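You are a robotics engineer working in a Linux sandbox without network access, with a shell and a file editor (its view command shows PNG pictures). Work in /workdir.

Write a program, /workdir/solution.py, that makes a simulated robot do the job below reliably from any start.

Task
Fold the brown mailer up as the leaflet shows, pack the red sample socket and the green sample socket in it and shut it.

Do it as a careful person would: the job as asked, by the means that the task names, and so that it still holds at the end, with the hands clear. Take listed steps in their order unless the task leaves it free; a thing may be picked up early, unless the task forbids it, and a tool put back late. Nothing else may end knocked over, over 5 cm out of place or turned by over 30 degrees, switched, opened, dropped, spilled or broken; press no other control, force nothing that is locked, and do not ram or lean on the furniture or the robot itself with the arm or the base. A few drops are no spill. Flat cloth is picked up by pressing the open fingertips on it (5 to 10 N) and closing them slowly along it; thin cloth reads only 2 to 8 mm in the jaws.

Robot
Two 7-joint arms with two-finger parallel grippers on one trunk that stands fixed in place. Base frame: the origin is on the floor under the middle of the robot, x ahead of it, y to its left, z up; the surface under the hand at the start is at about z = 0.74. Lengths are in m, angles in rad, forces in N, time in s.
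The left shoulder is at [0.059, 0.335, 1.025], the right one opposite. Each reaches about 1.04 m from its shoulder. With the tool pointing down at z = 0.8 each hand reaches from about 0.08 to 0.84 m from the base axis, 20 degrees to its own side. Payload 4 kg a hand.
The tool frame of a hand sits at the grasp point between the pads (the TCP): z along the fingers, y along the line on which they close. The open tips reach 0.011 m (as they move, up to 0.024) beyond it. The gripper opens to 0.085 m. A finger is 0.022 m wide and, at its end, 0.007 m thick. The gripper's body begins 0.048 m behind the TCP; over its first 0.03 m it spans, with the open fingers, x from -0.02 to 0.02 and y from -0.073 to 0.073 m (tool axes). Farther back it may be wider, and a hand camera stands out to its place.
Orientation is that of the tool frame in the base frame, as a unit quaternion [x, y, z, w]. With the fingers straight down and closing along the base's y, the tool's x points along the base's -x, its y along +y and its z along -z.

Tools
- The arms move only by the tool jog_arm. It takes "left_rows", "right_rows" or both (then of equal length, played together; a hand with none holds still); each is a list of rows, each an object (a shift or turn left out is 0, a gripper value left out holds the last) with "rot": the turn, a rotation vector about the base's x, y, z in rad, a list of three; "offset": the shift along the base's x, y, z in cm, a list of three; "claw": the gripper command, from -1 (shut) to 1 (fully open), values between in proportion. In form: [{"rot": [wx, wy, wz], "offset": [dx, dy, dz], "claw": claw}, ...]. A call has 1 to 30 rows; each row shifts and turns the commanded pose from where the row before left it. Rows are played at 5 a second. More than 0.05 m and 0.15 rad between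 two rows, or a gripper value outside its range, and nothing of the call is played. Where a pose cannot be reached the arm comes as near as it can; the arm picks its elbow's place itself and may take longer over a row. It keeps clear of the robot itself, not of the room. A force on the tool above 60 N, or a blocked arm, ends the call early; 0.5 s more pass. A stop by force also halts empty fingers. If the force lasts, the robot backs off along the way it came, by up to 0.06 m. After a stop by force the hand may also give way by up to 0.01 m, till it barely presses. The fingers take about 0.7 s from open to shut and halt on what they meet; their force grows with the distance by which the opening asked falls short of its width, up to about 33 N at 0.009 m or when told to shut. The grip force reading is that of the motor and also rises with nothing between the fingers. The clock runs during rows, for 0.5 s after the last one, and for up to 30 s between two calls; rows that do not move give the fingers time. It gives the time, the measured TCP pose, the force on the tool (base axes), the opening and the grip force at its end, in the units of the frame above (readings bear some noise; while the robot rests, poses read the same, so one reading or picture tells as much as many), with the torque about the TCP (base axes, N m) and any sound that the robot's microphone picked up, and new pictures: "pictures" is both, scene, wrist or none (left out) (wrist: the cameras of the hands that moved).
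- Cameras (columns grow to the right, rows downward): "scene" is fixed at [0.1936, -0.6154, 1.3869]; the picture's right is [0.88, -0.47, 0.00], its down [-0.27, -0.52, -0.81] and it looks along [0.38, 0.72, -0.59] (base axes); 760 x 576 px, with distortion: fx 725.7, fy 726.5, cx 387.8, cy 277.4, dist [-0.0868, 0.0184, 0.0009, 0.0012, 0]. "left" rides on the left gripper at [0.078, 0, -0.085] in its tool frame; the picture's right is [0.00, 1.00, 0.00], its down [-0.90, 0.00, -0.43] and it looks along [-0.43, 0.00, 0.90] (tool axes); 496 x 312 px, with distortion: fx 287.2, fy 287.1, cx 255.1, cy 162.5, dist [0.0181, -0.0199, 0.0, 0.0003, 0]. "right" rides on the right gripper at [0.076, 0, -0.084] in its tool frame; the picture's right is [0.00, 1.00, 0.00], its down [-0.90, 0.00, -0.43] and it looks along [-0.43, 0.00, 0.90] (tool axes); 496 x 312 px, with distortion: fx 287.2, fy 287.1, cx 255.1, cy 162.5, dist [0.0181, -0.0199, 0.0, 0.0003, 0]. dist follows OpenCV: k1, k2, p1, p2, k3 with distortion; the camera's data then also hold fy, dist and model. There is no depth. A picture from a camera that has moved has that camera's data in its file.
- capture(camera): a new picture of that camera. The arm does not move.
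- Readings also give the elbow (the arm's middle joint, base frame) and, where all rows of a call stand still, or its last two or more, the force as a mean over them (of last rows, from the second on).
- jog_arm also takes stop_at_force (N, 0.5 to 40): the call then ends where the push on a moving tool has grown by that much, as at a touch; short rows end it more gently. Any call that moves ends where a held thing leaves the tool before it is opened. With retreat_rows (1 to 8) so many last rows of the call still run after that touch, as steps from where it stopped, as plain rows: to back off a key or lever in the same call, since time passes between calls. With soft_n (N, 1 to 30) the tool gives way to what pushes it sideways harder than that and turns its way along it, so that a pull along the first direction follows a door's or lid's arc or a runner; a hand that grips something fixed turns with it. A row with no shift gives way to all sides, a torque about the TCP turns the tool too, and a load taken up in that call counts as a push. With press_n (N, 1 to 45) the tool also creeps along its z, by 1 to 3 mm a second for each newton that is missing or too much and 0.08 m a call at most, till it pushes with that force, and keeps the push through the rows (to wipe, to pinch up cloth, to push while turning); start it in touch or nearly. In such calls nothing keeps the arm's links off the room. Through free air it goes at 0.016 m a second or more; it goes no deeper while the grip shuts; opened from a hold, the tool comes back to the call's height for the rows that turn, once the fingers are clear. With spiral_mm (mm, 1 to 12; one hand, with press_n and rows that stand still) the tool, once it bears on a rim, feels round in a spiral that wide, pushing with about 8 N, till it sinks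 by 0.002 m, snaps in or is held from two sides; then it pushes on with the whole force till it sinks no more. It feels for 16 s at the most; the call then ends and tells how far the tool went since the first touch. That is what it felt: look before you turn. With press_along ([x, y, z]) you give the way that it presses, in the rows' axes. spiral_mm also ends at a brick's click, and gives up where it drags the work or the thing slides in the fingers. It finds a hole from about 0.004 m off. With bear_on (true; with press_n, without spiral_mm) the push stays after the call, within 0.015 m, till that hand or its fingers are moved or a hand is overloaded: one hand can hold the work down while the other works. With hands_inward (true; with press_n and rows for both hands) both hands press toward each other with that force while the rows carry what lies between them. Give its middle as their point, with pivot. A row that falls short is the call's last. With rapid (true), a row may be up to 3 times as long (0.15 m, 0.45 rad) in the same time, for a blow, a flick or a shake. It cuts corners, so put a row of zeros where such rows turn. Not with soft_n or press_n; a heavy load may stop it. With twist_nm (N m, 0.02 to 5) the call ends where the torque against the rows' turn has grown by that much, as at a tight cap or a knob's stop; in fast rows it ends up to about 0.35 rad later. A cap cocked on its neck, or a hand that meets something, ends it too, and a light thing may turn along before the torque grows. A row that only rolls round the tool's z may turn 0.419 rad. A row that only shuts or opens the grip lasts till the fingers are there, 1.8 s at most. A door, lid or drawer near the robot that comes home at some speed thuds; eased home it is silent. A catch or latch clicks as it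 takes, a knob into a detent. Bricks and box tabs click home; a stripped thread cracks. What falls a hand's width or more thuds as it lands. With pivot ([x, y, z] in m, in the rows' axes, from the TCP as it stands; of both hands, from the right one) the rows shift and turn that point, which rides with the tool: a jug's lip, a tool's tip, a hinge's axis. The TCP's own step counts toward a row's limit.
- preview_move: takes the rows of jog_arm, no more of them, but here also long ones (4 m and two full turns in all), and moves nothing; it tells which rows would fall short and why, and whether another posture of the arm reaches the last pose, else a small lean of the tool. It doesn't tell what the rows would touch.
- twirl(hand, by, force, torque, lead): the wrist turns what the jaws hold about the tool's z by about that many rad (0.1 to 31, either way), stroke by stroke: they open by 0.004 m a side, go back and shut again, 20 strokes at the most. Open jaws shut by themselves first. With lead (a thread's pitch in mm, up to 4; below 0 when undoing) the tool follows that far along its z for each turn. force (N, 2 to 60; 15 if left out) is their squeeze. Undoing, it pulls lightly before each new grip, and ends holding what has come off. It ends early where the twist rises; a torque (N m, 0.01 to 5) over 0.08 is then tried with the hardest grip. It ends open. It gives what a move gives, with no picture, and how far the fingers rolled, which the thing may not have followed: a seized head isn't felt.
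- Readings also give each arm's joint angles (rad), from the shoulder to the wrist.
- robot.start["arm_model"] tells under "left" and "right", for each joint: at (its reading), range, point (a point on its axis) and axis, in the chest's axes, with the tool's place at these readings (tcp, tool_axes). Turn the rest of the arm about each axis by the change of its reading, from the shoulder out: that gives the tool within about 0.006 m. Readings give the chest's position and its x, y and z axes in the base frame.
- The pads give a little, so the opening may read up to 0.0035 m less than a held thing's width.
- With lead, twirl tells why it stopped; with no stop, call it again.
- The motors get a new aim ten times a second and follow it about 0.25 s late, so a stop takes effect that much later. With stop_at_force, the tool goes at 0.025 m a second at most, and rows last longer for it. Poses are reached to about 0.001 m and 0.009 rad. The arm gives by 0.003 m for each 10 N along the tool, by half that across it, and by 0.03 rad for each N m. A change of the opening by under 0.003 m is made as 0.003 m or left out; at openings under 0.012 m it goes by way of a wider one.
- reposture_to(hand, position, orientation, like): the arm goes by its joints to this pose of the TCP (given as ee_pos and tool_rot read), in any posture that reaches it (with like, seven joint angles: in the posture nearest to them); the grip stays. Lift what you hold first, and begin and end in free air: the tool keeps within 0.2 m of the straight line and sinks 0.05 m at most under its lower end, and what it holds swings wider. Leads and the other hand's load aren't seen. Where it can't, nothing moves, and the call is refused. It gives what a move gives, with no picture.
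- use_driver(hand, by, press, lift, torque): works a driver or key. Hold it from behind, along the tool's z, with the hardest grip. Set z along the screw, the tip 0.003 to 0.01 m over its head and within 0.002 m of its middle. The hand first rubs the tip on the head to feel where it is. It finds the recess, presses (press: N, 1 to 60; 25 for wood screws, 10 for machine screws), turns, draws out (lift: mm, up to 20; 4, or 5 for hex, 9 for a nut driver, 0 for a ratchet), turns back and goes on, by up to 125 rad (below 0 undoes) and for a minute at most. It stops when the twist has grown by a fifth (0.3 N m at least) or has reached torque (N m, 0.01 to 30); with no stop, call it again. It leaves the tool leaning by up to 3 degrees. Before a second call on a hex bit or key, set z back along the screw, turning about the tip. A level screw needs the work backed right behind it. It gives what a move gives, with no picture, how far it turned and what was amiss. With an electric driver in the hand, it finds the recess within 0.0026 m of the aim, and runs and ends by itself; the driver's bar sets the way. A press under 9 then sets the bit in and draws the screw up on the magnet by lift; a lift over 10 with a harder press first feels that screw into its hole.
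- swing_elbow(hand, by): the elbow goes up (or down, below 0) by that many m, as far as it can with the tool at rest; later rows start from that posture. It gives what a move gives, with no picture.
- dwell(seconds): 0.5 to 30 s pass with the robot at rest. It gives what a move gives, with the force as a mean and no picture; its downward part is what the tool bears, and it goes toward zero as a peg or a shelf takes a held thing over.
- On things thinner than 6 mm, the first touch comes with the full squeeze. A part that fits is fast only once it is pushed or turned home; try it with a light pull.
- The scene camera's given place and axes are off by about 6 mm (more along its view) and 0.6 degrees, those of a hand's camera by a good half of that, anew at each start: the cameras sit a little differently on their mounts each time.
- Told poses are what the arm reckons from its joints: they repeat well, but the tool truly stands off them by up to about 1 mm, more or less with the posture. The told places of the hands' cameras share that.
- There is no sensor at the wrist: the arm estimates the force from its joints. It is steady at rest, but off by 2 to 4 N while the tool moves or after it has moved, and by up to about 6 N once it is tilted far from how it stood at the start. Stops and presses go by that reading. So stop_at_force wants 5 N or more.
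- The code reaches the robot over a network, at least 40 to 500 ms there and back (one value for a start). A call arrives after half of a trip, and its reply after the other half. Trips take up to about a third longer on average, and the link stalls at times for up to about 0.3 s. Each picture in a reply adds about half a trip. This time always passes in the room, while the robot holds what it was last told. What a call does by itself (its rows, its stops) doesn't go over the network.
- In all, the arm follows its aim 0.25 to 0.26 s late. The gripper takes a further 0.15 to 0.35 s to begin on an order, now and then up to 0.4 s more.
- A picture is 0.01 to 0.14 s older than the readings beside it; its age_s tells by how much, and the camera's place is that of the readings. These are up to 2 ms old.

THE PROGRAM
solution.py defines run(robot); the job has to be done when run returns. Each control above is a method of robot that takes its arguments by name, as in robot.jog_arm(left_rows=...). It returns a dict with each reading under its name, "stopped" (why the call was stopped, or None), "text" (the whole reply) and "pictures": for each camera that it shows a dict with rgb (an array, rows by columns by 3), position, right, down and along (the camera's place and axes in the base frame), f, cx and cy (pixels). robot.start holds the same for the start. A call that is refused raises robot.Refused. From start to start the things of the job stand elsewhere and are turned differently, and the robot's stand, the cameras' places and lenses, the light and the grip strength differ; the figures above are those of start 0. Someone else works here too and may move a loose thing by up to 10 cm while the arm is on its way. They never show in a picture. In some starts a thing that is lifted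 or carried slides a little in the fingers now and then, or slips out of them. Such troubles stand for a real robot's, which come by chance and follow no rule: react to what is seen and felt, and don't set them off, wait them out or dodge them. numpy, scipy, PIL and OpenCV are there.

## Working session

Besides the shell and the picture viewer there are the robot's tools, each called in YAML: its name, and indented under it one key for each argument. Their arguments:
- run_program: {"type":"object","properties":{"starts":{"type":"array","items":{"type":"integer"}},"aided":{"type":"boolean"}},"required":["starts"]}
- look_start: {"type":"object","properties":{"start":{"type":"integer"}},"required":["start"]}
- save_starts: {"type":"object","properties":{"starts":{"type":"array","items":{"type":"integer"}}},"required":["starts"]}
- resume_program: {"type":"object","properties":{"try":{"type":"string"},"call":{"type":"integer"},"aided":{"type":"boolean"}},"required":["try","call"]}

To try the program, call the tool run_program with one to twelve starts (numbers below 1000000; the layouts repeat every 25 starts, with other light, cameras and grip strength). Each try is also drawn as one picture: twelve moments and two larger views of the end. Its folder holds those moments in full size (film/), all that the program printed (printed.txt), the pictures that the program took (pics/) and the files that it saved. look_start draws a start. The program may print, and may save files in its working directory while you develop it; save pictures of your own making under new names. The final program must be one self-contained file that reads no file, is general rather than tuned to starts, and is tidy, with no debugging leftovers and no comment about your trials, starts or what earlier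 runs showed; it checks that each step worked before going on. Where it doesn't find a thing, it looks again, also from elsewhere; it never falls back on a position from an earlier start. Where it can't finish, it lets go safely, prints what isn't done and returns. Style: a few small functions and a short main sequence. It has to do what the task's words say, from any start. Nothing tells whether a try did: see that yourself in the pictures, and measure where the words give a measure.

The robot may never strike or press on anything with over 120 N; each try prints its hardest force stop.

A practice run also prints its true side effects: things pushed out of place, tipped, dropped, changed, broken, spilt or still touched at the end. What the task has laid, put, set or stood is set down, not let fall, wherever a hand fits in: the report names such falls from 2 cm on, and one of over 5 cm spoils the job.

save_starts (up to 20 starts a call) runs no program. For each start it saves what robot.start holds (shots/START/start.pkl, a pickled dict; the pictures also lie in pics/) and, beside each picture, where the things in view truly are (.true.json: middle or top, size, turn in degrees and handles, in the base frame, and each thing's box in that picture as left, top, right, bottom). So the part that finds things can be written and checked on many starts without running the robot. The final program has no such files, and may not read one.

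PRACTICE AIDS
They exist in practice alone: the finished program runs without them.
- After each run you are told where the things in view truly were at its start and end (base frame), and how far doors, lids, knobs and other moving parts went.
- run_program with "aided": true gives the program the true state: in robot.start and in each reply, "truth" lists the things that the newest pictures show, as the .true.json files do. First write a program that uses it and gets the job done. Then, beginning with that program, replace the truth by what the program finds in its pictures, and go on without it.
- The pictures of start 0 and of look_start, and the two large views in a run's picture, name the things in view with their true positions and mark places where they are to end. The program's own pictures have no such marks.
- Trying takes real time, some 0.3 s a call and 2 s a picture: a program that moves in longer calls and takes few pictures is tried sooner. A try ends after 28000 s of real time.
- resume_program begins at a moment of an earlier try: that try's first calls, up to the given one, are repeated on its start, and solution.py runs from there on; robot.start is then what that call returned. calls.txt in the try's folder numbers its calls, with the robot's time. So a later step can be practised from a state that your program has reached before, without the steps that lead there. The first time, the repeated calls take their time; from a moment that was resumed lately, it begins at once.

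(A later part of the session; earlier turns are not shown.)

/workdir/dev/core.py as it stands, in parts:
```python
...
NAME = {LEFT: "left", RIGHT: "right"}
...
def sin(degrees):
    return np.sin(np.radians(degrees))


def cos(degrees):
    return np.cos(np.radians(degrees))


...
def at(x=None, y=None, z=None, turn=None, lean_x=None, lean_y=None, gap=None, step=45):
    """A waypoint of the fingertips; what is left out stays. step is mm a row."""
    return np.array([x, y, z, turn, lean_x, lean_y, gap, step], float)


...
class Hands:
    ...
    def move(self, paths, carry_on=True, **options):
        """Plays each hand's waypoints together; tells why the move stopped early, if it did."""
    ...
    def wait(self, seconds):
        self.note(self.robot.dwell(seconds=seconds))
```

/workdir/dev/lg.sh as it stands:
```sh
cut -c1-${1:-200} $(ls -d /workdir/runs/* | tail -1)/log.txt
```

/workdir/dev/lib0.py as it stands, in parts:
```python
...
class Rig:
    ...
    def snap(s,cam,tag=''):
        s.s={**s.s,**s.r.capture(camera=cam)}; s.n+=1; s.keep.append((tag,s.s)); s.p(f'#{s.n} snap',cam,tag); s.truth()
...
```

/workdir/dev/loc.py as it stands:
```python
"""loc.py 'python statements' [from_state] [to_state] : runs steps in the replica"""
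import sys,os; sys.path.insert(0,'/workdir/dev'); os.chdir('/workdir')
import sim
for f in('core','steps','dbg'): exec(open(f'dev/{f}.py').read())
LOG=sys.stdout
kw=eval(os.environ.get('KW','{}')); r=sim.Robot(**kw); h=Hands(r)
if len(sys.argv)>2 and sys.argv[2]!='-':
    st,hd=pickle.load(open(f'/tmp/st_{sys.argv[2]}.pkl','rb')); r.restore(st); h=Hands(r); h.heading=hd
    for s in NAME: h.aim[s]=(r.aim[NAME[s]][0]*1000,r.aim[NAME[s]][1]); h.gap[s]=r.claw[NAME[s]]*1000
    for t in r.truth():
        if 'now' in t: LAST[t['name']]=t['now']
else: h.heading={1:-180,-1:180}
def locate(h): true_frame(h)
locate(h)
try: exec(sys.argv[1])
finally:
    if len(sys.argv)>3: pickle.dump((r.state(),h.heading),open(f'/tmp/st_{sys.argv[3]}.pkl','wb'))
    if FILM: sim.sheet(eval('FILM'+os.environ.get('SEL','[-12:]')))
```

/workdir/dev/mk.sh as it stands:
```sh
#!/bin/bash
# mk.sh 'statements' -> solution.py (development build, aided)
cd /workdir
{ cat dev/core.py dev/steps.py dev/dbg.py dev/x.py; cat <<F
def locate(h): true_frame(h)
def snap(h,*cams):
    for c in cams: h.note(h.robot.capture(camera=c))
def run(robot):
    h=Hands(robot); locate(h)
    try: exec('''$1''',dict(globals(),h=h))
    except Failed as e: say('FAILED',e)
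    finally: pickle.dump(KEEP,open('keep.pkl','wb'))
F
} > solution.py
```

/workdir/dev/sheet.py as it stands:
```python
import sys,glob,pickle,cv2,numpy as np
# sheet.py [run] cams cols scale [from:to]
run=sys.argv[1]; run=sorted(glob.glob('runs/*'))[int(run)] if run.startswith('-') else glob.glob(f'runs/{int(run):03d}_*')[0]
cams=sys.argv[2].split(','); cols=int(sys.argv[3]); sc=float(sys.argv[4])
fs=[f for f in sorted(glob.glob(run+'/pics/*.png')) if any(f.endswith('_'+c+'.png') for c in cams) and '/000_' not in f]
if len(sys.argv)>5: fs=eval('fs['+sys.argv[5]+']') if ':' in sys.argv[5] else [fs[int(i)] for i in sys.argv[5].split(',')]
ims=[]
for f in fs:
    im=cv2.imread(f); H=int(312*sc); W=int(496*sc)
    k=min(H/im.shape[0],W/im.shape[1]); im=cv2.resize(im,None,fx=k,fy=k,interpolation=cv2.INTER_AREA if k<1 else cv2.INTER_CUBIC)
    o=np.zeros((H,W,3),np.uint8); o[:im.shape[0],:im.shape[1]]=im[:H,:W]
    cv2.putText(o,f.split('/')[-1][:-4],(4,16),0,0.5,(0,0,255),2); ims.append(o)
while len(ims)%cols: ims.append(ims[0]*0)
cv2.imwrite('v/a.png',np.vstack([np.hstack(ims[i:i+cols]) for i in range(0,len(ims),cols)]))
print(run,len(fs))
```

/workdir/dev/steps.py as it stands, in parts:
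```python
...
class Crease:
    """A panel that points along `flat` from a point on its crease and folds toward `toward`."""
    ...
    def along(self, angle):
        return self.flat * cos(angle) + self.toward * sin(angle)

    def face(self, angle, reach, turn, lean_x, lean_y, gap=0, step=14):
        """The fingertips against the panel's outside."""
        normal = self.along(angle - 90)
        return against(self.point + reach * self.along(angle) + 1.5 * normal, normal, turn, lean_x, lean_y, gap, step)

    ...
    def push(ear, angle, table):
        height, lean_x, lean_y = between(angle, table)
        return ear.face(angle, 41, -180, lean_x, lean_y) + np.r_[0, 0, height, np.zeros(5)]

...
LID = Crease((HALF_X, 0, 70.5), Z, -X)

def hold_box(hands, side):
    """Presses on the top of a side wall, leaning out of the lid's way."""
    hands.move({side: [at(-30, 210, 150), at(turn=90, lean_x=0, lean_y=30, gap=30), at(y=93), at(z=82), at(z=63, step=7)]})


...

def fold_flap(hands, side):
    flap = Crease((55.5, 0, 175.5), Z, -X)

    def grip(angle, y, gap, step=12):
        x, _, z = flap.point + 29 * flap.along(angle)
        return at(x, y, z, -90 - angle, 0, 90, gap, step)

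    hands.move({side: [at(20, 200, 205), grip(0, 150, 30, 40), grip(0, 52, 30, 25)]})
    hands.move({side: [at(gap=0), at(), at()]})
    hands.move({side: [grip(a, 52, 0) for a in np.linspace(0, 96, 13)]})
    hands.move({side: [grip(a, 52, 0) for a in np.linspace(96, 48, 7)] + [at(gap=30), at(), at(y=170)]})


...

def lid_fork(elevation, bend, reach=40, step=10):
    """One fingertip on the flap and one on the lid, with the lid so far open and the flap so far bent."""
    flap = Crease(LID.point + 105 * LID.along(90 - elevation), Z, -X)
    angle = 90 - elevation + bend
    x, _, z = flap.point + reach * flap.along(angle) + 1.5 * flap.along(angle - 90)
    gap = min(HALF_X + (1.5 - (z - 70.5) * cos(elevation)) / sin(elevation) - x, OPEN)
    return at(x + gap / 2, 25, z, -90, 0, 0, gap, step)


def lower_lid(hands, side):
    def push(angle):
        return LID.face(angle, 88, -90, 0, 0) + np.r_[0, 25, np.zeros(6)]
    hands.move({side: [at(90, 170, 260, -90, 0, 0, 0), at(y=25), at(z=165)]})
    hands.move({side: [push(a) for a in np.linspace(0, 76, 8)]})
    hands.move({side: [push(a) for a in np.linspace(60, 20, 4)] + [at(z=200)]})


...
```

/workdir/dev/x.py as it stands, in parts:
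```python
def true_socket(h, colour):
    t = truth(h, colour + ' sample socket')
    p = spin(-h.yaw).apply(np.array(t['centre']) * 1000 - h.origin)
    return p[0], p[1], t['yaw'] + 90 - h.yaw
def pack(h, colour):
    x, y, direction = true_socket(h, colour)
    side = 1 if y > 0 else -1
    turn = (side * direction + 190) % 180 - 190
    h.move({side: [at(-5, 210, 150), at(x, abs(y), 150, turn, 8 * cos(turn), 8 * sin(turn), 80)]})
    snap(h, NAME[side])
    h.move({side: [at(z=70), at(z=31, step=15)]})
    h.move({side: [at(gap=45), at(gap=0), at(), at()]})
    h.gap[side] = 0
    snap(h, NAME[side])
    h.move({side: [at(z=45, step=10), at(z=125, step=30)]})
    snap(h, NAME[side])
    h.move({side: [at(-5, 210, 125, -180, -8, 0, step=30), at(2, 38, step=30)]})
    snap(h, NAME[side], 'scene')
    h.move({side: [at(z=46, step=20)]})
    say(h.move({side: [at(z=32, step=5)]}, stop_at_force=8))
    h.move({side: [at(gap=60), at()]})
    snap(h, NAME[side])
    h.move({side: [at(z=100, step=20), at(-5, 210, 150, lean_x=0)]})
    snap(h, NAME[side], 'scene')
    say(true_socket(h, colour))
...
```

View /workdir/v/a.png

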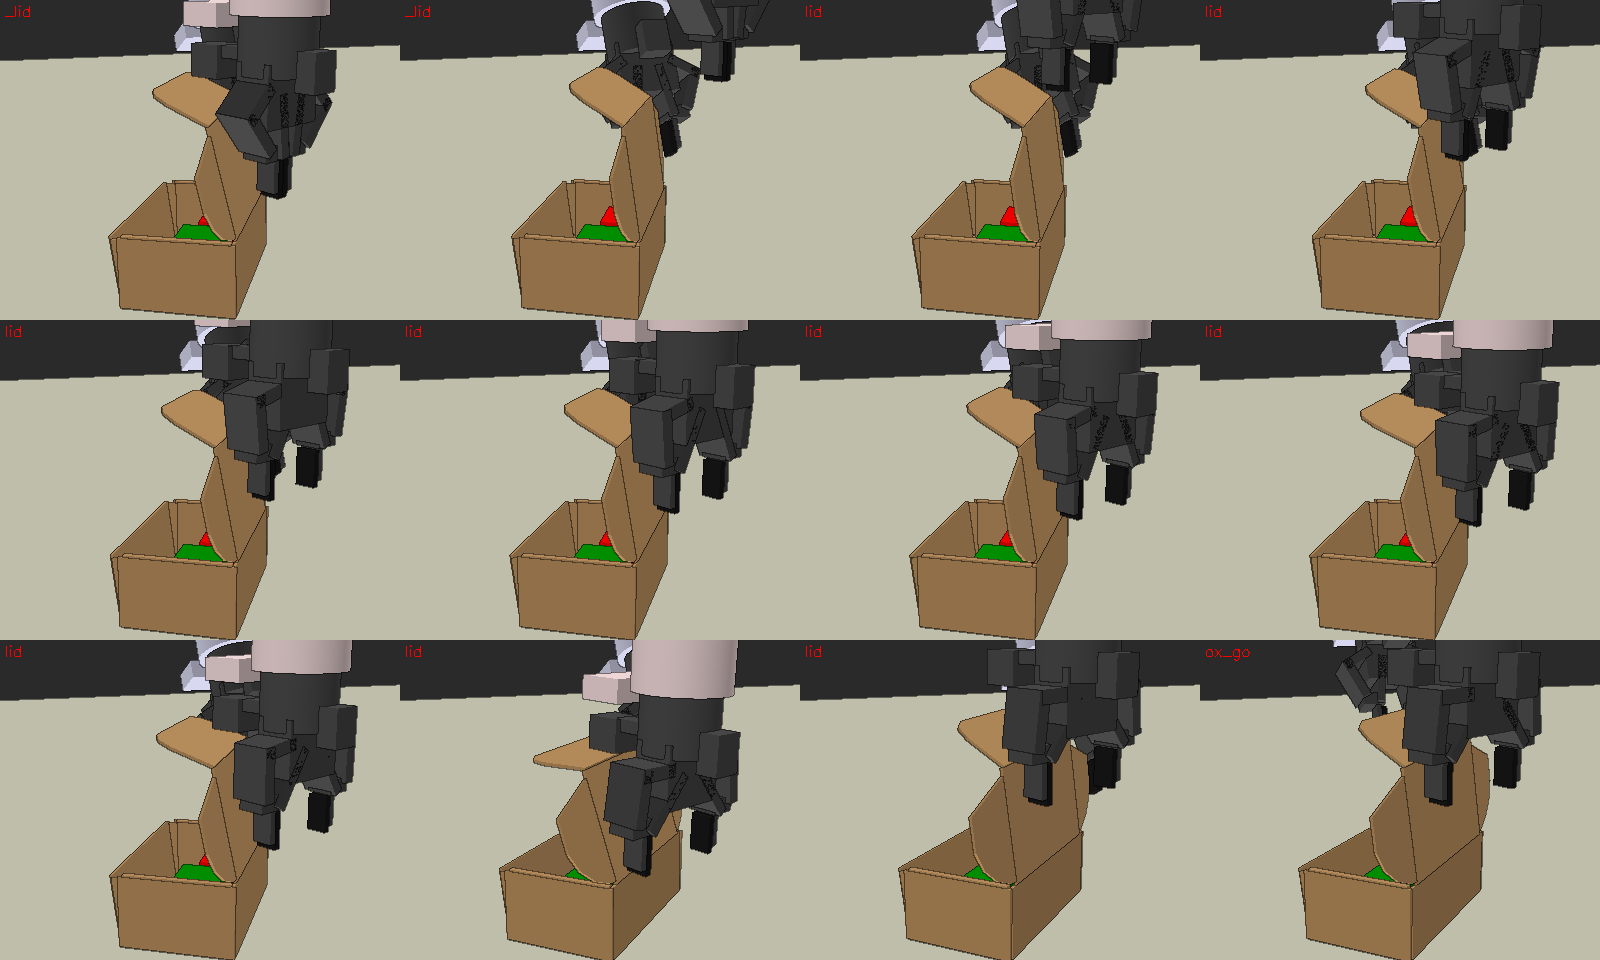

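```bash
cd /workdir && python - <<'E'
s=open('dev/steps.py').read()
a=s.index('def hold_box'); b=s.index('def fold_flap')
s=s[:a]+'''def hold_front(hands, side):
    hands.move({side: [at(-54, 210, 150), at(turn=90, lean_x=0, lean_y=0, gap=26), at(y=10), at(z=85), at(z=36, step=20)]})
    hands.move({side: [at(gap=0), at(), at(), at(z=33)]})


def let_front_go(hands, side):
    hands.move({side: [at(z=36), at(gap=22), at(), at(z=150), at(y=210)]})


def hold_side(hands, side):
    """Presses on the top of a side wall, leaning out of the lid's way."""
    hands.move({side: [at(-5, 210, 150), at(turn=90, lean_x=0, lean_y=28, gap=70), at(y=110, z=100), at(y=95, z=82), at(z=61, step=7)]})


def let_side_go(hands, side):
    hands.move({side: [at(z=85, step=10), at(y=210, z=150)]})


'''+s[b:]
open('dev/steps.py','w').write(s)
E
KW='dict(msock=.06)' python dev/loc.py "VIEW[0]=(140,20,.9,(0,0,.12)); hold_front(h,-1); fold_flap(h,1); fold_wing(h,1); let_front_go(h,-1); hold_front(h,1); fold_wing(h,-1); let_front_go(h,1)" box w | cut -c1-170;  KW='dict(msock=.06)' python dev/loc.py "VIEW[0]=(-110,15,.7,(0,0,.12)); hold_side(h,1); lower_lid(h,-1); tuck_lid(h,-1); let_side_go(h,1)" w | cut -c1-200
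```

```text
#2 front t=11 r(-54,10,36) F(0,-0,0) M(-2,0,1|-0,0)  R.knuckle~front:7
#3 front t=12 r(-54,10,36) F(-1,-2,6) o3.0 M(-0,0,1|0,0) front=90  R.knuckle~front:6
#4 flap t=19 l(55,52,205) F(0,0,0) M(-0,0,1|0,0)  R.knuckle~front:5 R.link~front:8
#5 flap t=20 l(55,52,205) F(-0,-0,-1) o3.0 M(-0,0,1|0,0)  R.link~front:7 R.knuckle~front:5
#6 flap t=23 l(26,52,173) F(-1,-2,-1) o2.9 M(0,-0,1|-0,0) lid=3 flap=94  R.link~front:7 R.knuckle~front:5 R.kcam~tuckflap:5 L.palm~Llidwing:5 L.link~Llidwing:7 L.driver~L
#7 flap t=27 l(34,170,195) F(0,0,0) M(0,-0,1|0,0) lid=0 flap=50  L.palm~Llidwing:5 L.link~Llidwing:7 L.driver~Llidwing:3 L.coupler~Llidwing:3 R.link~front:7 R.knuckle~fro
#8 wing t=29 l(110,122,128) F(0,0,0) M(0,-0,1|0,0)  R.link~front:7 R.knuckle~front:4
#9 wing t=32 l(46,49,128) F(-0,3,1) M(0,-4,1|-1,0) Lwing=133  L.aplate>Llidwing:6N R.bplate>green:1N R.wrist>tuckflap:1N R.kcam>tuckflap:1N R.link~front:7 R.knuckle~front
#10 wing t=33 l(51,47,128) F(0,3,1) M(0,-4,1|-1,0) Lwing=168  L.link~lid:3 L.link~Llidwing:4 L.knuckle~lid:3 L.knuckle~Llidwing:3 R.link~front:7 R.knuckle~front:4
#11 wait t=34 M(0,-3,1|-1,0)  L.link~lid:3 L.link~Llidwing:4 L.knuckle~lid:2 L.knuckle~Llidwing:3 R.link~front:6 R.knuckle~front:4
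#12 wing t=37 l(45,170,128) F(0,0,0) M(0,-2,1|-0,0) Lwing=95  L.link~lid:3 L.link~Llidwing:4 L.knuckle~lid:2 L.knuckle~Llidwing:4 R.link~front:6 R.knuckle~front:4
#13 ront_go t=40 r(-54,210,150) F(0,-0,0) M(-0,-1,1|-0,0) front=83  R.bplate>green:0N R.link~front:6 R.knuckle~front:4 R.driver~tuckflap:4 R.coupler~tuckflap:2
#15 front t=49 l(-54,10,59) F(0,1,2) M(-3,-1,1|-0,0) force 60 N L.coupler~tuckflap:1 L.driver~tuckflap:2
#16 front t=51 l(-54,10,43) F(-0,-0,-1) o3.0 M(0,-1,2|0,0) front=89 force 60 N 
#18 wing t=58 r(110,122,128) F(0,-0,0) M(0,-1,2|0,0)  
#19 wing t=61 r(46,49,128) F(0,3,-1) M(1,3,2|2,1) Rwing=132  R.bplate>Rlidwing:8N L.kcam>tuckflap:3N L.wrist>tuckflap:1N R.knuckle~Rlidwing:2 L.cyl~tuckflap:7 R.link~lid:
#20 wing t=62 r(51,47,128) F(0,3,1) M(0,2,2|1,1) back=91 Rwing=168  R.link~lid:3 R.link~Rlidwing:4 R.knuckle~lid:3 R.knuckle~Rlidwing:4
#21 wait t=63 M(0,2,2|1,1)  R.link~lid:3 R.link~Rlidwing:4 R.knuckle~lid:3 R.knuckle~Rlidwing:4
#22 wing t=66 r(45,170,128) F(0,-0,0) M(0,0,2|0,0) back=87 Rwing=95  R.link~lid:2 R.link~Rlidwing:4 R.knuckle~lid:2 R.knuckle~Rlidwing:3
#23 ront_go t=69 l(-54,210,150) F(0,0,0) M(-0,-0,1|0,0) back=89 front=83  L.aplate>green:0N L.knuckle~front:6 L.driver~tuckflap:6 L.coupler~tuckflap:4
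#1 side t=3 l(-5,94,71) F(-12,3,25) M(-1,-1,1|-0,0)  
#2 _lid t=7 r(90,25,165) F(0,-0,0) M(-0,-5,1|-0,0)  
#3 _lid t=11 r(-26,25,94) F(1,1,1) M(-78,-13,16|-38,16) back=91 lid=11  R.bplate>lid:7N R.bknuckle>tuckflap:11N R.bknuckle>lid:1N R.bcoupler>lid:3N R.coupler~tuckflap:0 R.link~tuckflap:6 R.link~lid:7 
#4 _lid t=14 r(32,25,200) F(0,-0,0) M(-76,-15,1|-38,0) lid=7  R.bcoupler>lid:1N R.bknuckle>tuckflap:2N R.knuckle~lid:0 R.driver~lid:1 R.driver~tuckflap:2 R.coupler~tuckflap:0
#5 lid t=15 r(-26,25,200) F(0,-0,0) M(-77,-14,1|-38,0)  
#6 lid t=17 r(-28,25,136) F(-0,-1,4) M(-68,-22,34|-38,37) back=83 lid=80 flap=62  
#7 lid t=18 r(-25,24,127) F(-6,-2,30) o62.7 M(-66,-23,36|-38,41) front=91 lid=88 flap=58  
#8 lid t=19 r(-24,23,125) F(-2,-0,7) M(-65,-23,36|-38,40) force 60 N 
#9 lid t=20 r(-22,23,125) F(-2,-0,7) M(-65,-23,36|-38,41) force 60 N 
#10 lid t=21 r(-22,21,123) F(-2,-0,8) M(-65,-22,35|-38,39) flap=55 force 60 N 
#11 lid t=22 r(-23,18,121) F(-2,-0,8) M(-65,-21,34|-39,37) force 60 N L~R:29 box/cam
#12 lid t=25 r(-75,13,78) F(-2,-2,5) M(-52,-52,1|-31,0) back=91 lid=86 flap=49 force 60 N L~R:15 box/cam
#13 wait t=31 M(-53,-52,1|-31,0)  
#14 lid t=32 r(-74,14,138) F(0,-0,0) M(-54,-51,1|-30,0) front=84 lid=54  L~R:30 box/cam
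#15 ide_go t=34 l(-5,210,150) F(0,0,0) M(-54,-50,1|-30,0)  
```

```bash
cd /workdir && python - <<'E'
s=open('dev/steps.py').read()
s=s.replace("""[at(-54, 210, 150), at(turn=90, lean_x=0, lean_y=0, gap=26), at(y=10), at(z=85), at(z=36, step=20)]""",
"""[at(-64, 210, 150), at(turn=90, lean_x=0, lean_y=0, gap=0), at(z=95), at(y=10), at(-58, z=80, gap=26), at(-54, z=36, step=20)]""")
s=s.replace("""[at(z=36), at(gap=22), at(), at(z=150), at(y=210)]""","""[at(z=36), at(gap=22), at(), at(-58, z=80), at(-64, z=95, gap=0), at(y=210), at(z=150)]""")
open('dev/steps.py','w').write(s)
s=open('dev/x.py').read()
s=s.replace("""    snap(h, NAME[side])
    h.move({side: [at(z=70), at(z=31, step=15)]})
    h.move({side: [at(gap=45), at(gap=0), at(), at()]})
    h.gap[side] = 0
    snap(h, NAME[side])
""","""    snap(h, NAME[side])
    x, y, direction = true_socket(h, colour)
    turn = (side * direction + 190) % 180 - 190
    h.move({side: [at(x, abs(y), 150, turn, 8 * cos(turn), 8 * sin(turn), 80)]})
    snap(h, NAME[side])
    h.move({side: [at(z=70), at(z=31, step=15)]})
    h.move({side: [at(gap=38), at(), at()]})
""").replace("at(2, 38, step=30)","at(2, 36, step=30)")
open('dev/x.py','w').write(s)
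E
tail -4 runs/029_start0/calls.txt; dev/mk.sh 'snap(h,"scene"); locate(h); h.heading={1:-180,-1:180}; h.move({-1:[at(100,260,260)]}); snap(h,"right"); pack(h,"green"); locate(h); hold_front(h,-1); snap(h,"scene","right"); fold_flap(h,1); snap(h,"scene","left"); fold_wing(h,1); snap(h,"scene","left"); let_front_go(h,-1); h.move({1:[at(-5,210,150,lean_y=0)]}); snap(h,"scene"); locate(h); hold_front(h,1); fold_wing(h,-1); let_front_go(h,1); snap(h,"scene","left","right")'
```

```text
202 389.8 s jog_arm
203 389.8 s capture
204 389.9 s capture
205 390.0 s capture
```

resume_program:
  try: "029_start0"
  call: 202
  aided: true

```text
start 0: the program ran to its end; ended at 497 s after 55 calls; force stops 0; side effects: none; picture: runs/030_start0/film.png
truly, at the start (base frame, m): brown mailer middle [0.39, 0.028, 0.741], turned -89.0 degrees; red sample socket middle [0.523, 0.255, 0.768], turned -69.0 degrees; brown mailer inside top [0.394, 0.028, 0.743], turned -89.0 degrees; green sample socket middle [0.615, -0.22, 0.768], turned -145.0 degrees; socket lid middle [0.526, 0.257, 0.794], turned to -0.0 degrees (shut 0.0, open 115.0); brown mailer left back ear middle [0.475, 0.143, 0.741], turned to 0.0 degrees (shut 90.0, open 0.0); brown mailer left inner wall middle [0.387, 0.231, 0.741], turned to 0.0 degrees (shut 90.0, open 0.0); brown mailer left wall top middle [0.387, 0.193, 0.741], turned to 0.0 degrees (shut 90.0, open 0.0); brown mailer left lid wing middle [0.564, 0.138, 0.741], turned to 0.0 degrees (shut 90.0, open 0.0); brown mailer left outer wall middle [0.388, 0.156, 0.741], turned to -0.0 degrees (shut 90.0, open 0.0); yellow plug middle [0.444, 0.392, 0.746], turned 90.0 degrees; brown mailer right wall top middle [0.393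, -0.138, 0.741], turned to 0.0 degrees (shut 90.0, open 0.0); brown mailer right inner wall middle [0.393, -0.175, 0.741], turned to 0.0 degrees (shut 90.0, open 0.0); brown mailer right outer wall middle [0.392, -0.1, 0.741], turned to -0.0 degrees (shut 90.0, open 0.0); brown mailer right back ear middle [0.479, -0.085, 0.741], turned to 0.0 degrees (shut 90.0, open 0.0); green plug middle [0.392, 0.392, 0.746], turned 90.0 degrees
truly, at the end (base frame, m): brown mailer middle [0.46, 0.02, 0.741], turned -100.0 degrees; red sample socket middle [0.47, 0.058, 0.771], turned -100.0 degrees; green sample socket middle [0.456, -0.015, 0.771], turned -100.0 degrees; brown mailer right lid wing middle [0.473, -0.062, 0.862], turned to 96.3 degrees (shut 90.0, open 0.0); brown mailer right wall top middle [0.444, -0.069, 0.811], turned to 81.0 degrees (shut 90.0, open 0.0); brown mailer right outer wall middle [0.444, -0.072, 0.776], turned to 89.7 degrees (shut 90.0, open 0.0); brown mailer right inner wall middle [0.445, -0.065, 0.778], turned to 98.3 degrees (shut 90.0, open 0.0); brown mailer left lid wing middle [0.501, 0.095, 0.862], turned to 93.8 degrees (shut 90.0, open 0.0); brown mailer left wall top middle [0.475, 0.109, 0.811], turned to 85.0 degrees (shut 90.0, open 0.0); socket lid middle [0.46, -0.016, 0.797], turned to -0.0 degrees (shut 0.0, open 115.0); brown mailer lid middle [0.512, 0.011, 0.863], turned to 1.8 degrees (shut 90.0, open 0.0); brown mailer left outer wall middle [0.476, 0.112, 0.776], turned to 89.6 degrees (shut 90.0, open 0.0); brown mailer tuck flap middle [0.488, 0.015, 0.936], turned to 45.3 degrees (shut 90.0, open 0.0); brown mailer left inner wall middle [0.475, 0.105, 0.777], turned to 94.4 degrees (shut 90.0, open 0.0);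 caged glass middle [0.463, -0.345, 0.794], turned 0.0 degrees; brown mailer left back ear middle [0.505, 0.104, 0.775], turned to 89.5 degrees (shut 90.0, open 0.0)
truly, parts that move: socket lid turns from 0 (shut) to 115 (open) degrees: -0 at the start, -0 to -0 on the way, -0 at the end; brown mailer left back ear turns from 90 (shut) to 0 (open) degrees: 0 at the start, 0 to 89.5 on the way, 89.5 at the end; brown mailer left inner wall turns from 90 (shut) to 0 (open) degrees: 0 at the start, 0 to 94.4 on the way, 94.4 at the end; brown mailer left wall top turns from 90 (shut) to 0 (open) degrees: 0 at the start, 0 to 86.2 on the way, 85 at the end; brown mailer left lid wing turns from 90 (shut) to 0 (open) degrees: 0 at the start, 0 to 170.1 on the way, 93.8 at the end; brown mailer left outer wall turns from 90 (shut) to 0 (open) degrees: -0 at the start, -0 to 89.9 on the way, 89.6 at the end; brown mailer right wall top turns from 90 (shut) to 0 (open) degrees: 0 at the start, 0 to 81.8 on the way, 81 at the end; brown mailer right inner wall turns from 90 (shut) to 0 (open) degrees: 0 at the start, 0 to 98.3 on the way, 98.3 at the end
```

```bash
cd /workdir && dev/lg.sh 170 | tail -32; python dev/sheet.py -1 scene,left,right 4 0.8 -11:; tail -4 runs/030_start0/calls.txt
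```

```text
#6  t=395 r(256,221,150) F(0,-2,0) j70,101 M(0,0,1|0,0) 
#8  t=397 r(255,220,31) F(-0,-0,1) j56,97 M(0,0,1|0,0) 
#9  t=399 r(256,220,32) F(-0,-1,0) j57,97 o50.0 M(0,0,1|0,0) 
#10  t=400 r(256,221,127) F(1,-0,-1) j69,101 o50.0 M(0,0,1|0,0) 
#12  t=404 r(1,36,126) F(1,-0,-0) j55,101 o50.0 M(0,0,1|0,0) back=89 Router=90 Rwalltop=82 
#15  t=405 r(2,35,48) F(1,-0,0) j45,95 o50.0 M(0,0,1|0,0) Rfe=90 Rinner=98 
#16  t=407 r(2,36,33) F(1,1,-1) j43,94 o50.0 M(0,0,1|0,0) 
None
#17  t=408 r(2,35,32) F(1,0,0) j43,94 M(0,0,1|0,0) 
#19  t=410 r(-6,210,150) F(0,-1,1) j54,125 M(0,0,1|0,0) 
(np.float64(2.138455206293729), np.float64(-35.162864066095004), 0.0)
#23 front t=422 r(-54,10,35) F(1,-1,1) j43,-138 M(0,0,1|0,0) 
#24 front t=424 r(-54,9,36) F(0,1,8) j43,-138 o2.7 M(0,0,1|0,0) 
#27 flap t=431 l(56,53,205) F(-2,1,3) j55,111 M(-0,1,1|0,0) lid=2 
#28 flap t=433 l(55,53,205) F(-2,1,2) j55,111 o2.7 M(-0,1,1|0,0) 
#29 flap t=436 l(26,53,172) F(-2,1,2) j56,175 o3.2 M(1,0,2|0,0) flap=95 
#30 flap t=441 l(33,170,195) F(0,1,2) j71,140 M(1,0,1|0,0) 
#33 wing t=445 l(110,123,128) F(1,1,2) j63,97 M(1,0,1|0,0) 
#34 wing t=448 l(45,48,128) F(-0,3,3) j46,94 M(0,-1,1|0,0) Lwing=143 flap=46 
#35 wing t=449 l(51,47,128) F(-1,2,3) j46,94 M(0,-1,1|0,0) Lwing=170 
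#36 wait t=450 M(0,-1,1|0,0) 
#37 wing t=454 l(45,170,128) F(-1,2,2) j62,99 M(0,-1,1|0,0) Lwing=94 
#40 ront_go t=459 r(-64,210,150) F(2,-2,0) j48,-123 M(0,0,1|0,0) 
#41 le> t=461 l(-4,210,151) F(-1,-2,-0) j61,59 M(0,0,1|0,0) 
#44 front t=471 l(-54,11,37) F(1,-1,0) j38,-125 M(0,0,1|0,0) 
#45 front t=473 l(-54,10,37) F(-1,0,7) j38,-125 o3.2 M(0,0,1|0,0) 
#47 wing t=482 r(109,121,128) F(-1,-1,0) j28,122 M(0,0,1|0,0) 
#48 wing t=485 r(45,47,128) F(-1,3,-0) j9,123 M(1,0,1|1,0) Rwing=143 
#49 wing t=487 r(51,46,128) F(0,4,-0) j9,123 M(1,0,1|0,0) Rwing=172 
#50 wait t=488 M(1,0,1|0,0) 
#51 wing t=492 r(45,169,127) F(-1,0,0) j26,126 M(1,0,1|0,0) Rwing=96 
#52 ront_go t=496 l(-64,210,150) F(-0,-1,-1) j51,-96 M(0,0,1|0,0) 
runs/030_start0 11
254 496.4 s jog_arm
255 496.5 s capture
256 496.6 s capture
257 496.6 s capture
```

View /workdir/v/a.png

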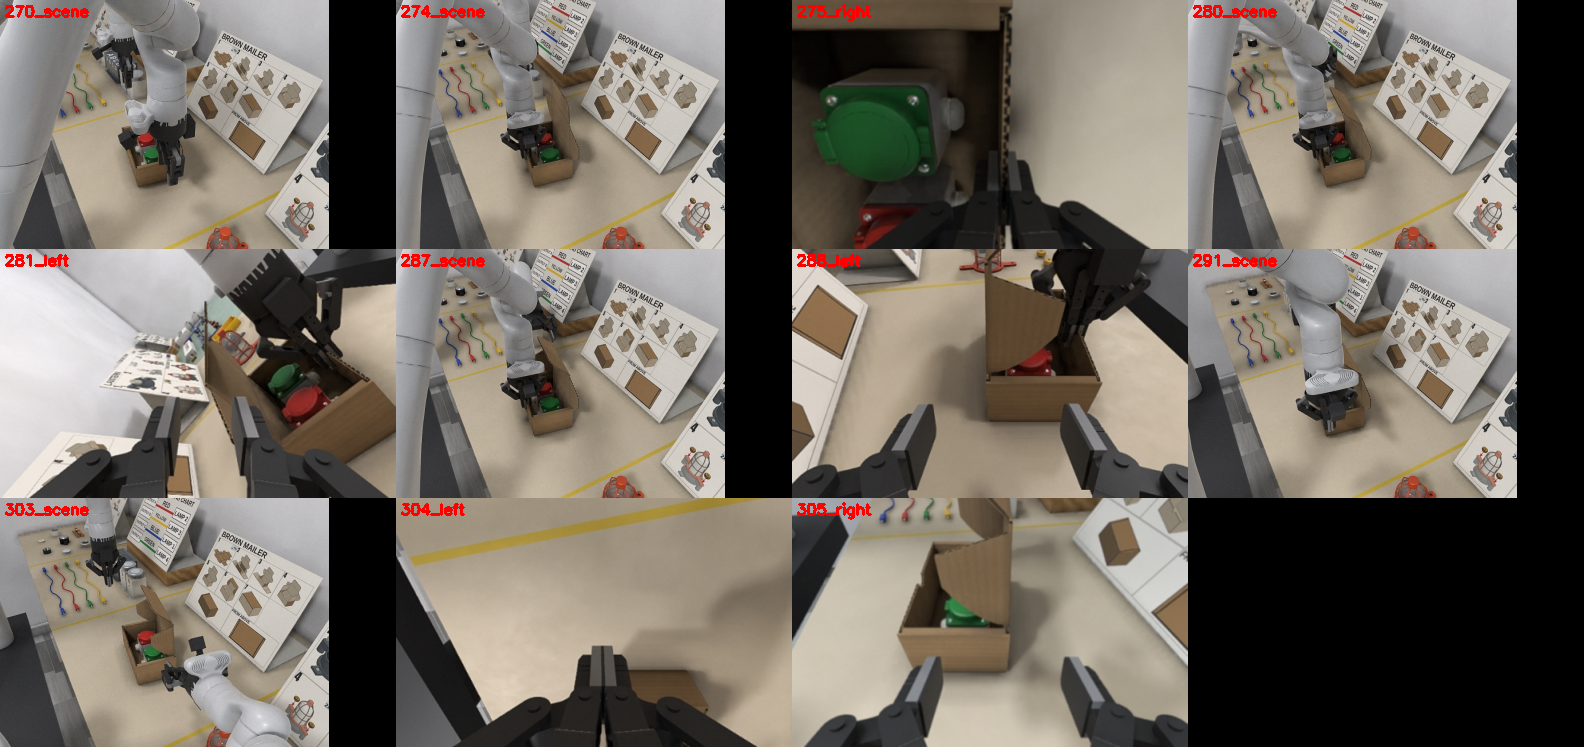

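```bash
cd /workdir
python - <<'E'
s=open('dev/steps.py').read()
s=s.replace("""LID.face(angle, 88, -90, 0, 0) + np.r_[0, 25, np.zeros(6)]""","""LID.face(angle, 88, -180, 0, 0)""")
s=s.replace("""[at(90, 170, 260, -90, 0, 0, 0), at(y=25), at(z=165)]""","""[at(90, 170, 200, -180, 0, 0, 0), at(y=0), at(z=160)]""")
s=s.replace("""    hands.move({side: [push(a) for a in np.linspace(0, 76, 8)]})
""","""    for a in np.linspace(0, 76, 6):
        hands.move({side: [push(a)]})
""")
open('dev/steps.py','w').write(s)
E
dev/mk.sh 'snap(h,"scene"); locate(h); h.heading={1:90,-1:90}; say(h.tip(1),h.tip(-1)); hold_side(h,1); snap(h,"left"); lower_lid(h,-1); snap(h,"scene","left","right"); tuck_lid(h,-1); snap(h,"scene","left","right"); let_side_go(h,1); h.wait(10); snap(h,"scene","left","right")'
```

```text
(no output)
```

resume_program:
  try: "030_start0"
  call: 254
  aided: true

```text
start 0: the program ran to its end; ended at 549 s after 33 calls; force stops 0; side effects: none; picture: runs/031_start0/film.png
truly, at the start (base frame, m): brown mailer middle [0.39, 0.028, 0.741], turned -89.0 degrees; red sample socket middle [0.523, 0.255, 0.768], turned -69.0 degrees; brown mailer inside top [0.394, 0.028, 0.743], turned -89.0 degrees; green sample socket middle [0.615, -0.22, 0.768], turned -145.0 degrees; socket lid middle [0.526, 0.257, 0.794], turned to -0.0 degrees (shut 0.0, open 115.0); brown mailer left back ear middle [0.475, 0.143, 0.741], turned to 0.0 degrees (shut 90.0, open 0.0); brown mailer left inner wall middle [0.387, 0.231, 0.741], turned to 0.0 degrees (shut 90.0, open 0.0); brown mailer left wall top middle [0.387, 0.193, 0.741], turned to 0.0 degrees (shut 90.0, open 0.0); brown mailer left lid wing middle [0.564, 0.138, 0.741], turned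 to 0.0 degrees (shut 90.0, open 0.0); brown mailer left outer wall middle [0.388, 0.156, 0.741], turned to -0.0 degrees (shut 90.0, open 0.0); yellow plug middle [0.444, 0.392, 0.746], turned 90.0 degrees; brown mailer right wall top middle [0.393, -0.138, 0.741], turned to 0.0 degrees (shut 90.0, open 0.0); brown mailer right inner wall middle [0.393, -0.175, 0.741], turned to 0.0 degrees (shut 90.0, open 0.0); brown mailer right outer wall middle [0.392, -0.1, 0.741], turned to -0.0 degrees (shut 90.0, open 0.0); brown mailer right back ear middle [0.479, -0.085, 0.741], turned to 0.0 degrees (shut 90.0, open 0.0); green plug middle [0.392, 0.392, 0.746], turned 90.0 degrees
truly, at the end (base frame, m): brown mailer middle [0.46, 0.018, 0.741], turned -101.0 degrees; red sample socket middle [0.47, 0.057, 0.771], turned -100.0 degrees; brown mailer tuck flap middle [0.397, 0.03, 0.868], turned to 40.6 degrees (shut 90.0, open 0.0); brown mailer lid middle [0.469, 0.017, 0.841], turned to 53.6 degrees (shut 90.0, open 0.0); brown mailer right lid wing middle [0.441, -0.059, 0.82], turned to 96.1 degrees (shut 90.0, open 0.0); brown mailer front wall middle [0.407, 0.028, 0.776], turned to 90.9 degrees (shut 90.0, open 0.0); brown mailer right wall top middle [0.443, -0.07, 0.811], turned to 80.4 degrees (shut 90.0, open 0.0); brown mailer left lid wing middle [0.47, 0.098, 0.82], turned to 93.7 degrees (shut 90.0, open 0.0); brown mailer right inner wall middle [0.444, -0.066, 0.778], turned to 98.9 degrees (shut 90.0, open 0.0); brown mailer right outer wall middle [0.442, -0.073, 0.776], turned to 89.7 degrees (shut 90.0, open 0.0); brown mailer left wall top middle [0.476, 0.107, 0.811], turned to 85.0 degrees (shut 90.0, open 0.0); brown mailer back wall middle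 [0.512, 0.009, 0.776], turned to 91.1 degrees (shut 90.0, open 0.0); brown mailer left outer wall middle [0.477, 0.11, 0.776], turned to 89.6 degrees (shut 90.0, open 0.0); red plug middle [0.34, 0.392, 0.746], turned 90.0 degrees; blue plug middle [0.288, 0.392, 0.746], turned 90.0 degrees; caged glass middle [0.463, -0.345, 0.794], turned 0.0 degrees
truly, parts that move: socket lid turns from 0 (shut) to 115 (open) degrees: -0 at the start, -0 to -0 on the way, -0 at the end; brown mailer left back ear turns from 90 (shut) to 0 (open) degrees: 0 at the start, 0 to 89.5 on the way, 89.5 at the end; brown mailer left inner wall turns from 90 (shut) to 0 (open) degrees: 0 at the start, 0 to 94.4 on the way, 94.4 at the end; brown mailer left wall top turns from 90 (shut) to 0 (open) degrees: 0 at the start, 0 to 86 on the way, 85 at the end; brown mailer left lid wing turns from 90 (shut) to 0 (open) degrees: 0 at the start, 0 to 170.1 on the way, 93.7 at the end; brown mailer left outer wall turns from 90 (shut) to 0 (open) degrees: -0 at the start, -0 to 90.3 on the way, 89.6 at the end; brown mailer right wall top turns from 90 (shut) to 0 (open) degrees: 0 at the start, 0 to 81.8 on the way, 80.4 at the end; brown mailer right inner wall turns from 90 (shut) to 0 (open) degrees: 0 at the start, 0 to 98.9 on the way, 98.9 at the end
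```

```bash
cd /workdir && dev/lg.sh 170 | tail -32; python dev/sheet.py -1 scene,left,right 4 0.8 -10:
```

```text
[-64.6 210.3 150.2  90.   -0.    0.2   0. ] [ 44.9 169.1 127.3 -90.3   0.3  68.2  69.9]
#2 side t=500 l(-4,94,71) F(-3,1,18) j39,-70 o72.9 M(0,0,1|0,0) back=90 front=90 Lbe=90 Lfe=90 Linner=94 Lwing=94 Louter=90 Lwalltop=85 Rwing=96 Rwalltop=81 
#4 _lid t=506 r(90,-1,161) F(0,0,-0) j77,118 M(0,0,1|0,0) flap=45 
#5 _lid t=506 r(67,-0,159) F(1,1,-0) j74,116 M(0,0,1|0,0) 
#6 _lid t=507 r(44,-0,157) F(1,-0,0) j72,113 M(0,0,1|0,0) lid=13 
#7 _lid t=508 r(23,0,149) F(3,-2,0) j69,111 M(0,0,1|0,0) lid=28 
#8 _lid t=509 r(3,-0,134) F(1,-1,0) j66,108 M(0,0,1|0,0) lid=43 
#9 _lid t=510 r(-11,-0,115) F(2,0,2) j62,106 M(0,0,1|0,0) lid=58 
#10 _lid t=511 r(-23,-0,94) F(2,-1,2) j59,104 M(0,0,1|0,0) lid=74 
#11 _lid t=514 r(37,-0,201) F(0,0,-0) j78,114 M(0,0,1|0,0) lid=38 
#15 lid t=517 r(-26,25,201) F(1,-2,-1) j68,30 M(0,0,1|0,0) Router=90 
#16 lid t=519 r(-29,26,136) F(-0,-1,2) j58,28 M(0,0,1|0,0) lid=47 flap=54 
#17 lid t=520 r(-22,26,117) F(-3,-1,2) j56,29 M(0,0,1|0,0) lid=54 flap=71 
#18 lid t=522 r(-15,26,103) F(-4,0,3) j54,29 M(0,0,1|0,0) lid=60 flap=89 
#19 lid t=522 r(-10,27,96) F(-4,1,4) j53,29 M(3,-0,1|1,0) back=88 lid=63 flap=95 
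#20 lid t=524 r(-9,26,90) F(-4,1,5) j53,30 M(3,-0,1|1,0) lid=66 
#21 lid t=524 r(-10,26,87) F(-3,2,5) j52,29 M(3,-0,1|1,0) flap=92 
#22 lid t=527 r(-72,25,71) F(3,3,16) j43,20 M(0,-2,1|-1,0) back=91 lid=87 flap=36 
#23 wait t=534 M(0,-1,1|-1,0) flap=34 
#24 lid t=536 r(-77,26,141) F(0,-0,0) j54,23 M(0,-1,1|-1,0) lid=54 flap=41 
#29  t=538 l(-6,211,151) F(-1,1,0) j58,-64 M(0,-2,1|-1,0) 
#29 ide_go t=538 l(-6,211,151) F(-1,1,0) j58,-64 M(0,-2,1|-1,0) 
#30 wait t=549 M(0,-2,1|-1,0) 
runs/031_start0 10
```

View /workdir/v/a.png

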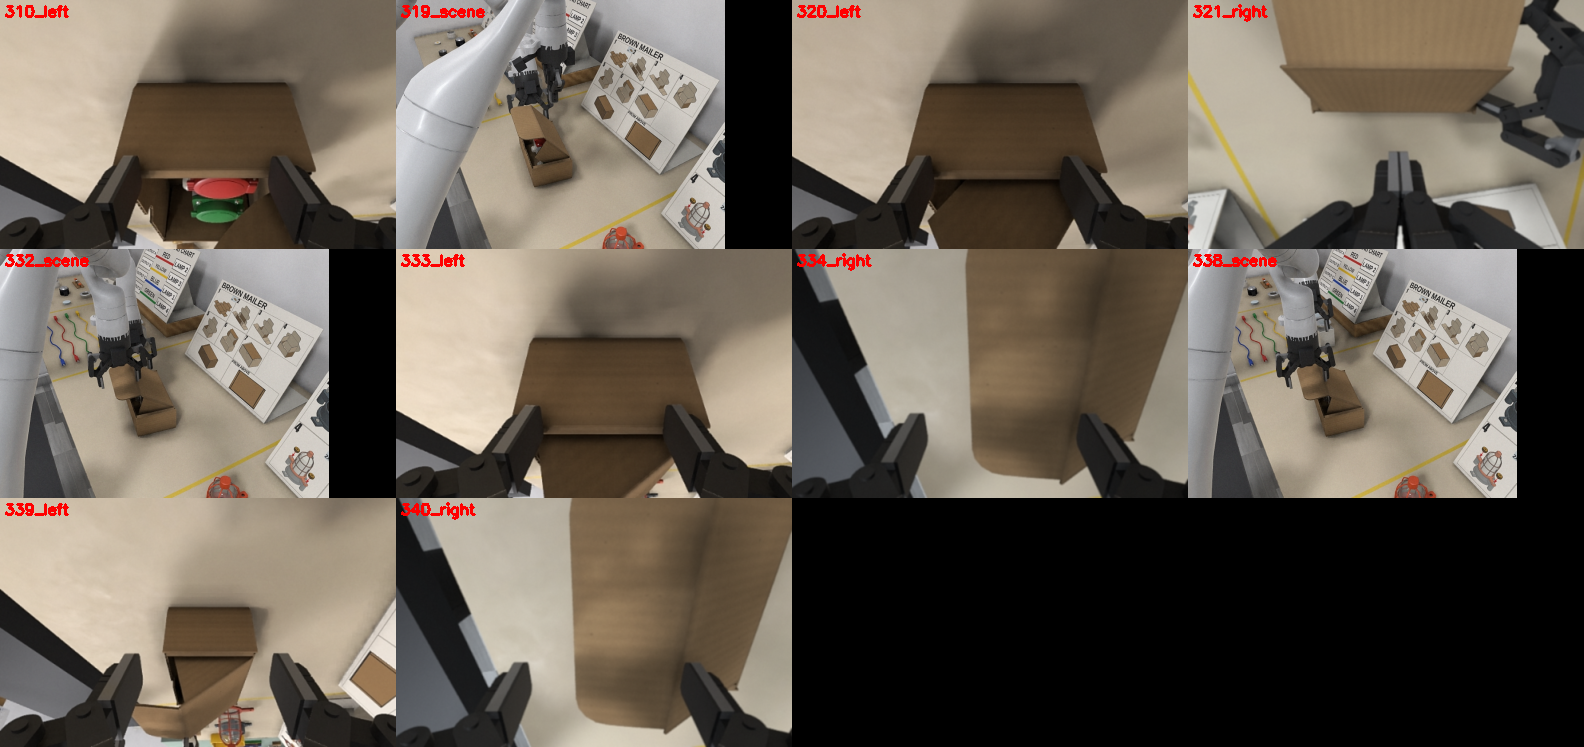

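```bash
cd /workdir
python - <<'E'
s=open('dev/steps.py').read()
a=s.index('def lid_fork')
s=s[:a]+'''def lid_fork(angle, bend, reach, lean, gap=None, step=12):
    """One fingertip on the flap and one on the lid, with the lid and the flap bent so far."""
    flap = Crease(LID.point + 105 * LID.along(angle), Z, -X)
    front = flap.point + reach * flap.along(angle + bend) + 1.5 * flap.along(angle + bend - 90)
    across, normal = X * cos(lean) - Z * sin(lean), LID.along(angle - 90)
    gap = gap or (1.5 + (LID.point - front) @ normal) / (across @ normal)
    x, _, z = front + across * gap / 2
    return at(x, 10, z, -90, lean, 0, gap, step)


def tuck_lid(hands, side):
    hands.move({side: [at(55, 170, 235, -90, 0, 0, 70), at(y=10)]})
    for r in ((0, 46, 50, 0, 70), (0, 68, 50, 0, 70), (0, 90, 50, 0, 64), (3, 115, 49, 0), (20, 115, 48, 0), (35, 115, 47, -5), (48, 115, 46, -10), (54, 115, 45, -15), (60, 113, 44, -15)):
        hands.move({side: [lid_fork(*r)]})
    hands.move({side: [at(-42, z=84, step=10)]})
    hands.move({side: [at(-66, z=78, lean_x=0, gap=60, step=10)]})
    hands.move({side: [at(z=64, step=5)]})
    hands.wait(6)
    hands.move({side: [at(z=80, step=6), at(z=140)]})
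'''
open('dev/steps.py','w').write(s)
E
dev/mk.sh 'snap(h,"scene"); locate(h); h.heading={1:90,-1:90}; hold_side(h,1); snap(h,"left"); tuck_lid(h,-1); snap(h,"scene","left","right"); let_side_go(h,1); h.wait(10); snap(h,"scene","left","right")'
```

```text
(no output)
```

resume_program:
  try: "030_start0"
  call: 254
  aided: true

```text
start 0: the program ran to its end; ended at 540 s after 27 calls; force stops 0; side effects: none; picture: runs/032_start0/film.png
truly, at the start (base frame, m): brown mailer middle [0.39, 0.028, 0.741], turned -89.0 degrees; red sample socket middle [0.523, 0.255, 0.768], turned -69.0 degrees; brown mailer inside top [0.394, 0.028, 0.743], turned -89.0 degrees; green sample socket middle [0.615, -0.22, 0.768], turned -145.0 degrees; socket lid middle [0.526, 0.257, 0.794], turned to -0.0 degrees (shut 0.0, open 115.0); brown mailer left back ear middle [0.475, 0.143, 0.741], turned to 0.0 degrees (shut 90.0, open 0.0); brown mailer left inner wall middle [0.387, 0.231, 0.741], turned to 0.0 degrees (shut 90.0, open 0.0); brown mailer left wall top middle [0.387, 0.193, 0.741], turned to 0.0 degrees (shut 90.0, open 0.0); brown mailer left lid wing middle [0.564, 0.138, 0.741], turned to 0.0 degrees (shut 90.0, open 0.0); brown mailer left outer wall middle [0.388, 0.156, 0.741], turned to -0.0 degrees (shut 90.0, open 0.0); yellow plug middle [0.444, 0.392, 0.746], turned 90.0 degrees; brown mailer right wall top middle [0.393, -0.138, 0.741], turned to 0.0 degrees (shut 90.0, open 0.0); brown mailer right inner wall middle [0.393, -0.175, 0.741], turned to 0.0 degrees (shut 90.0, open 0.0); brown mailer right outer wall middle [0.392, -0.1, 0.741], turned to -0.0 degrees (shut 90.0, open 0.0); brown mailer right back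 ear middle [0.479, -0.085, 0.741], turned to 0.0 degrees (shut 90.0, open 0.0); green plug middle [0.392, 0.392, 0.746], turned 90.0 degrees
truly, at the end (base frame, m): brown mailer lid middle [0.435, 0.017, 0.808], turned to 91.4 degrees (shut 90.0, open 0.0); brown mailer right wall top middle [0.4, -0.066, 0.811], turned to 80.7 degrees (shut 90.0, open 0.0); brown mailer front wall middle [0.384, 0.038, 0.776], turned to 89.3 degrees (shut 90.0, open 0.0); brown mailer tuck flap middle [0.387, 0.036, 0.775], turned to 88.2 degrees (shut 90.0, open 0.0); brown mailer right lid wing middle [0.406, -0.057, 0.783], turned to 96.1 degrees (shut 90.0, open 0.0); brown mailer left wall top middle [0.469, 0.1, 0.811], turned to 85.0 degrees (shut 90.0, open 0.0); brown mailer right front ear middle [0.372, -0.055, 0.775], turned to 89.5 degrees (shut 90.0, open 0.0); brown mailer right inner wall middle [0.402, -0.063, 0.778], turned to 98.7 degrees (shut 90.0, open 0.0); brown mailer right outer wall middle [0.399, -0.07, 0.776], turned to 89.7 degrees (shut 90.0, open 0.0); brown mailer left lid wing middle [0.466, 0.091, 0.783], turned to 93.7 degrees (shut 90.0, open 0.0); brown mailer back wall middle [0.484, -0.003, 0.776], turned to 91.1 degrees (shut 90.0, open 0.0); brown mailer left inner wall middle [0.467, 0.097, 0.777], turned to 94.4 degrees (shut 90.0, open 0.0); brown mailer left outer wall middle [0.47, 0.104, 0.776], turned to 89.6 degrees (shut 90.0, open 0.0); green plug middle [0.392, 0.392, 0.746], turned 90.0 degrees; red plug middle [0.34, 0.392, 0.746], turned 90.0 degrees; blue plug middle [0.288, 0.392, 0.746], turned 90.0 degrees
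truly, parts that move: socket lid turns from 0 (shut) to 115 (open) degrees: -0 at the start, -0 to -0 on the way, -0 at the end; brown mailer left back ear turns from 90 (shut) to 0 (open) degrees: 0 at the start, 0 to 89.8 on the way, 89.5 at the end; brown mailer left inner wall turns from 90 (shut) to 0 (open) degrees: 0 at the start, 0 to 94.4 on the way, 94.4 at the end; brown mailer left wall top turns from 90 (shut) to 0 (open) degrees: 0 at the start, 0 to 85 on the way, 85 at the end; brown mailer left lid wing turns from 90 (shut) to 0 (open) degrees: 0 at the start, 0 to 93.8 on the way, 93.7 at the end; brown mailer left outer wall turns from 90 (shut) to 0 (open) degrees: -0 at the start, -0 to 90.3 on the way, 89.6 at the end; brown mailer right wall top turns from 90 (shut) to 0 (open) degrees: 0 at the start, 0 to 81 on the way, 80.7 at the end; brown mailer right inner wall turns from 90 (shut) to 0 (open) degrees: 0 at the start, 0 to 98.7 on the way, 98.7 at the end
```

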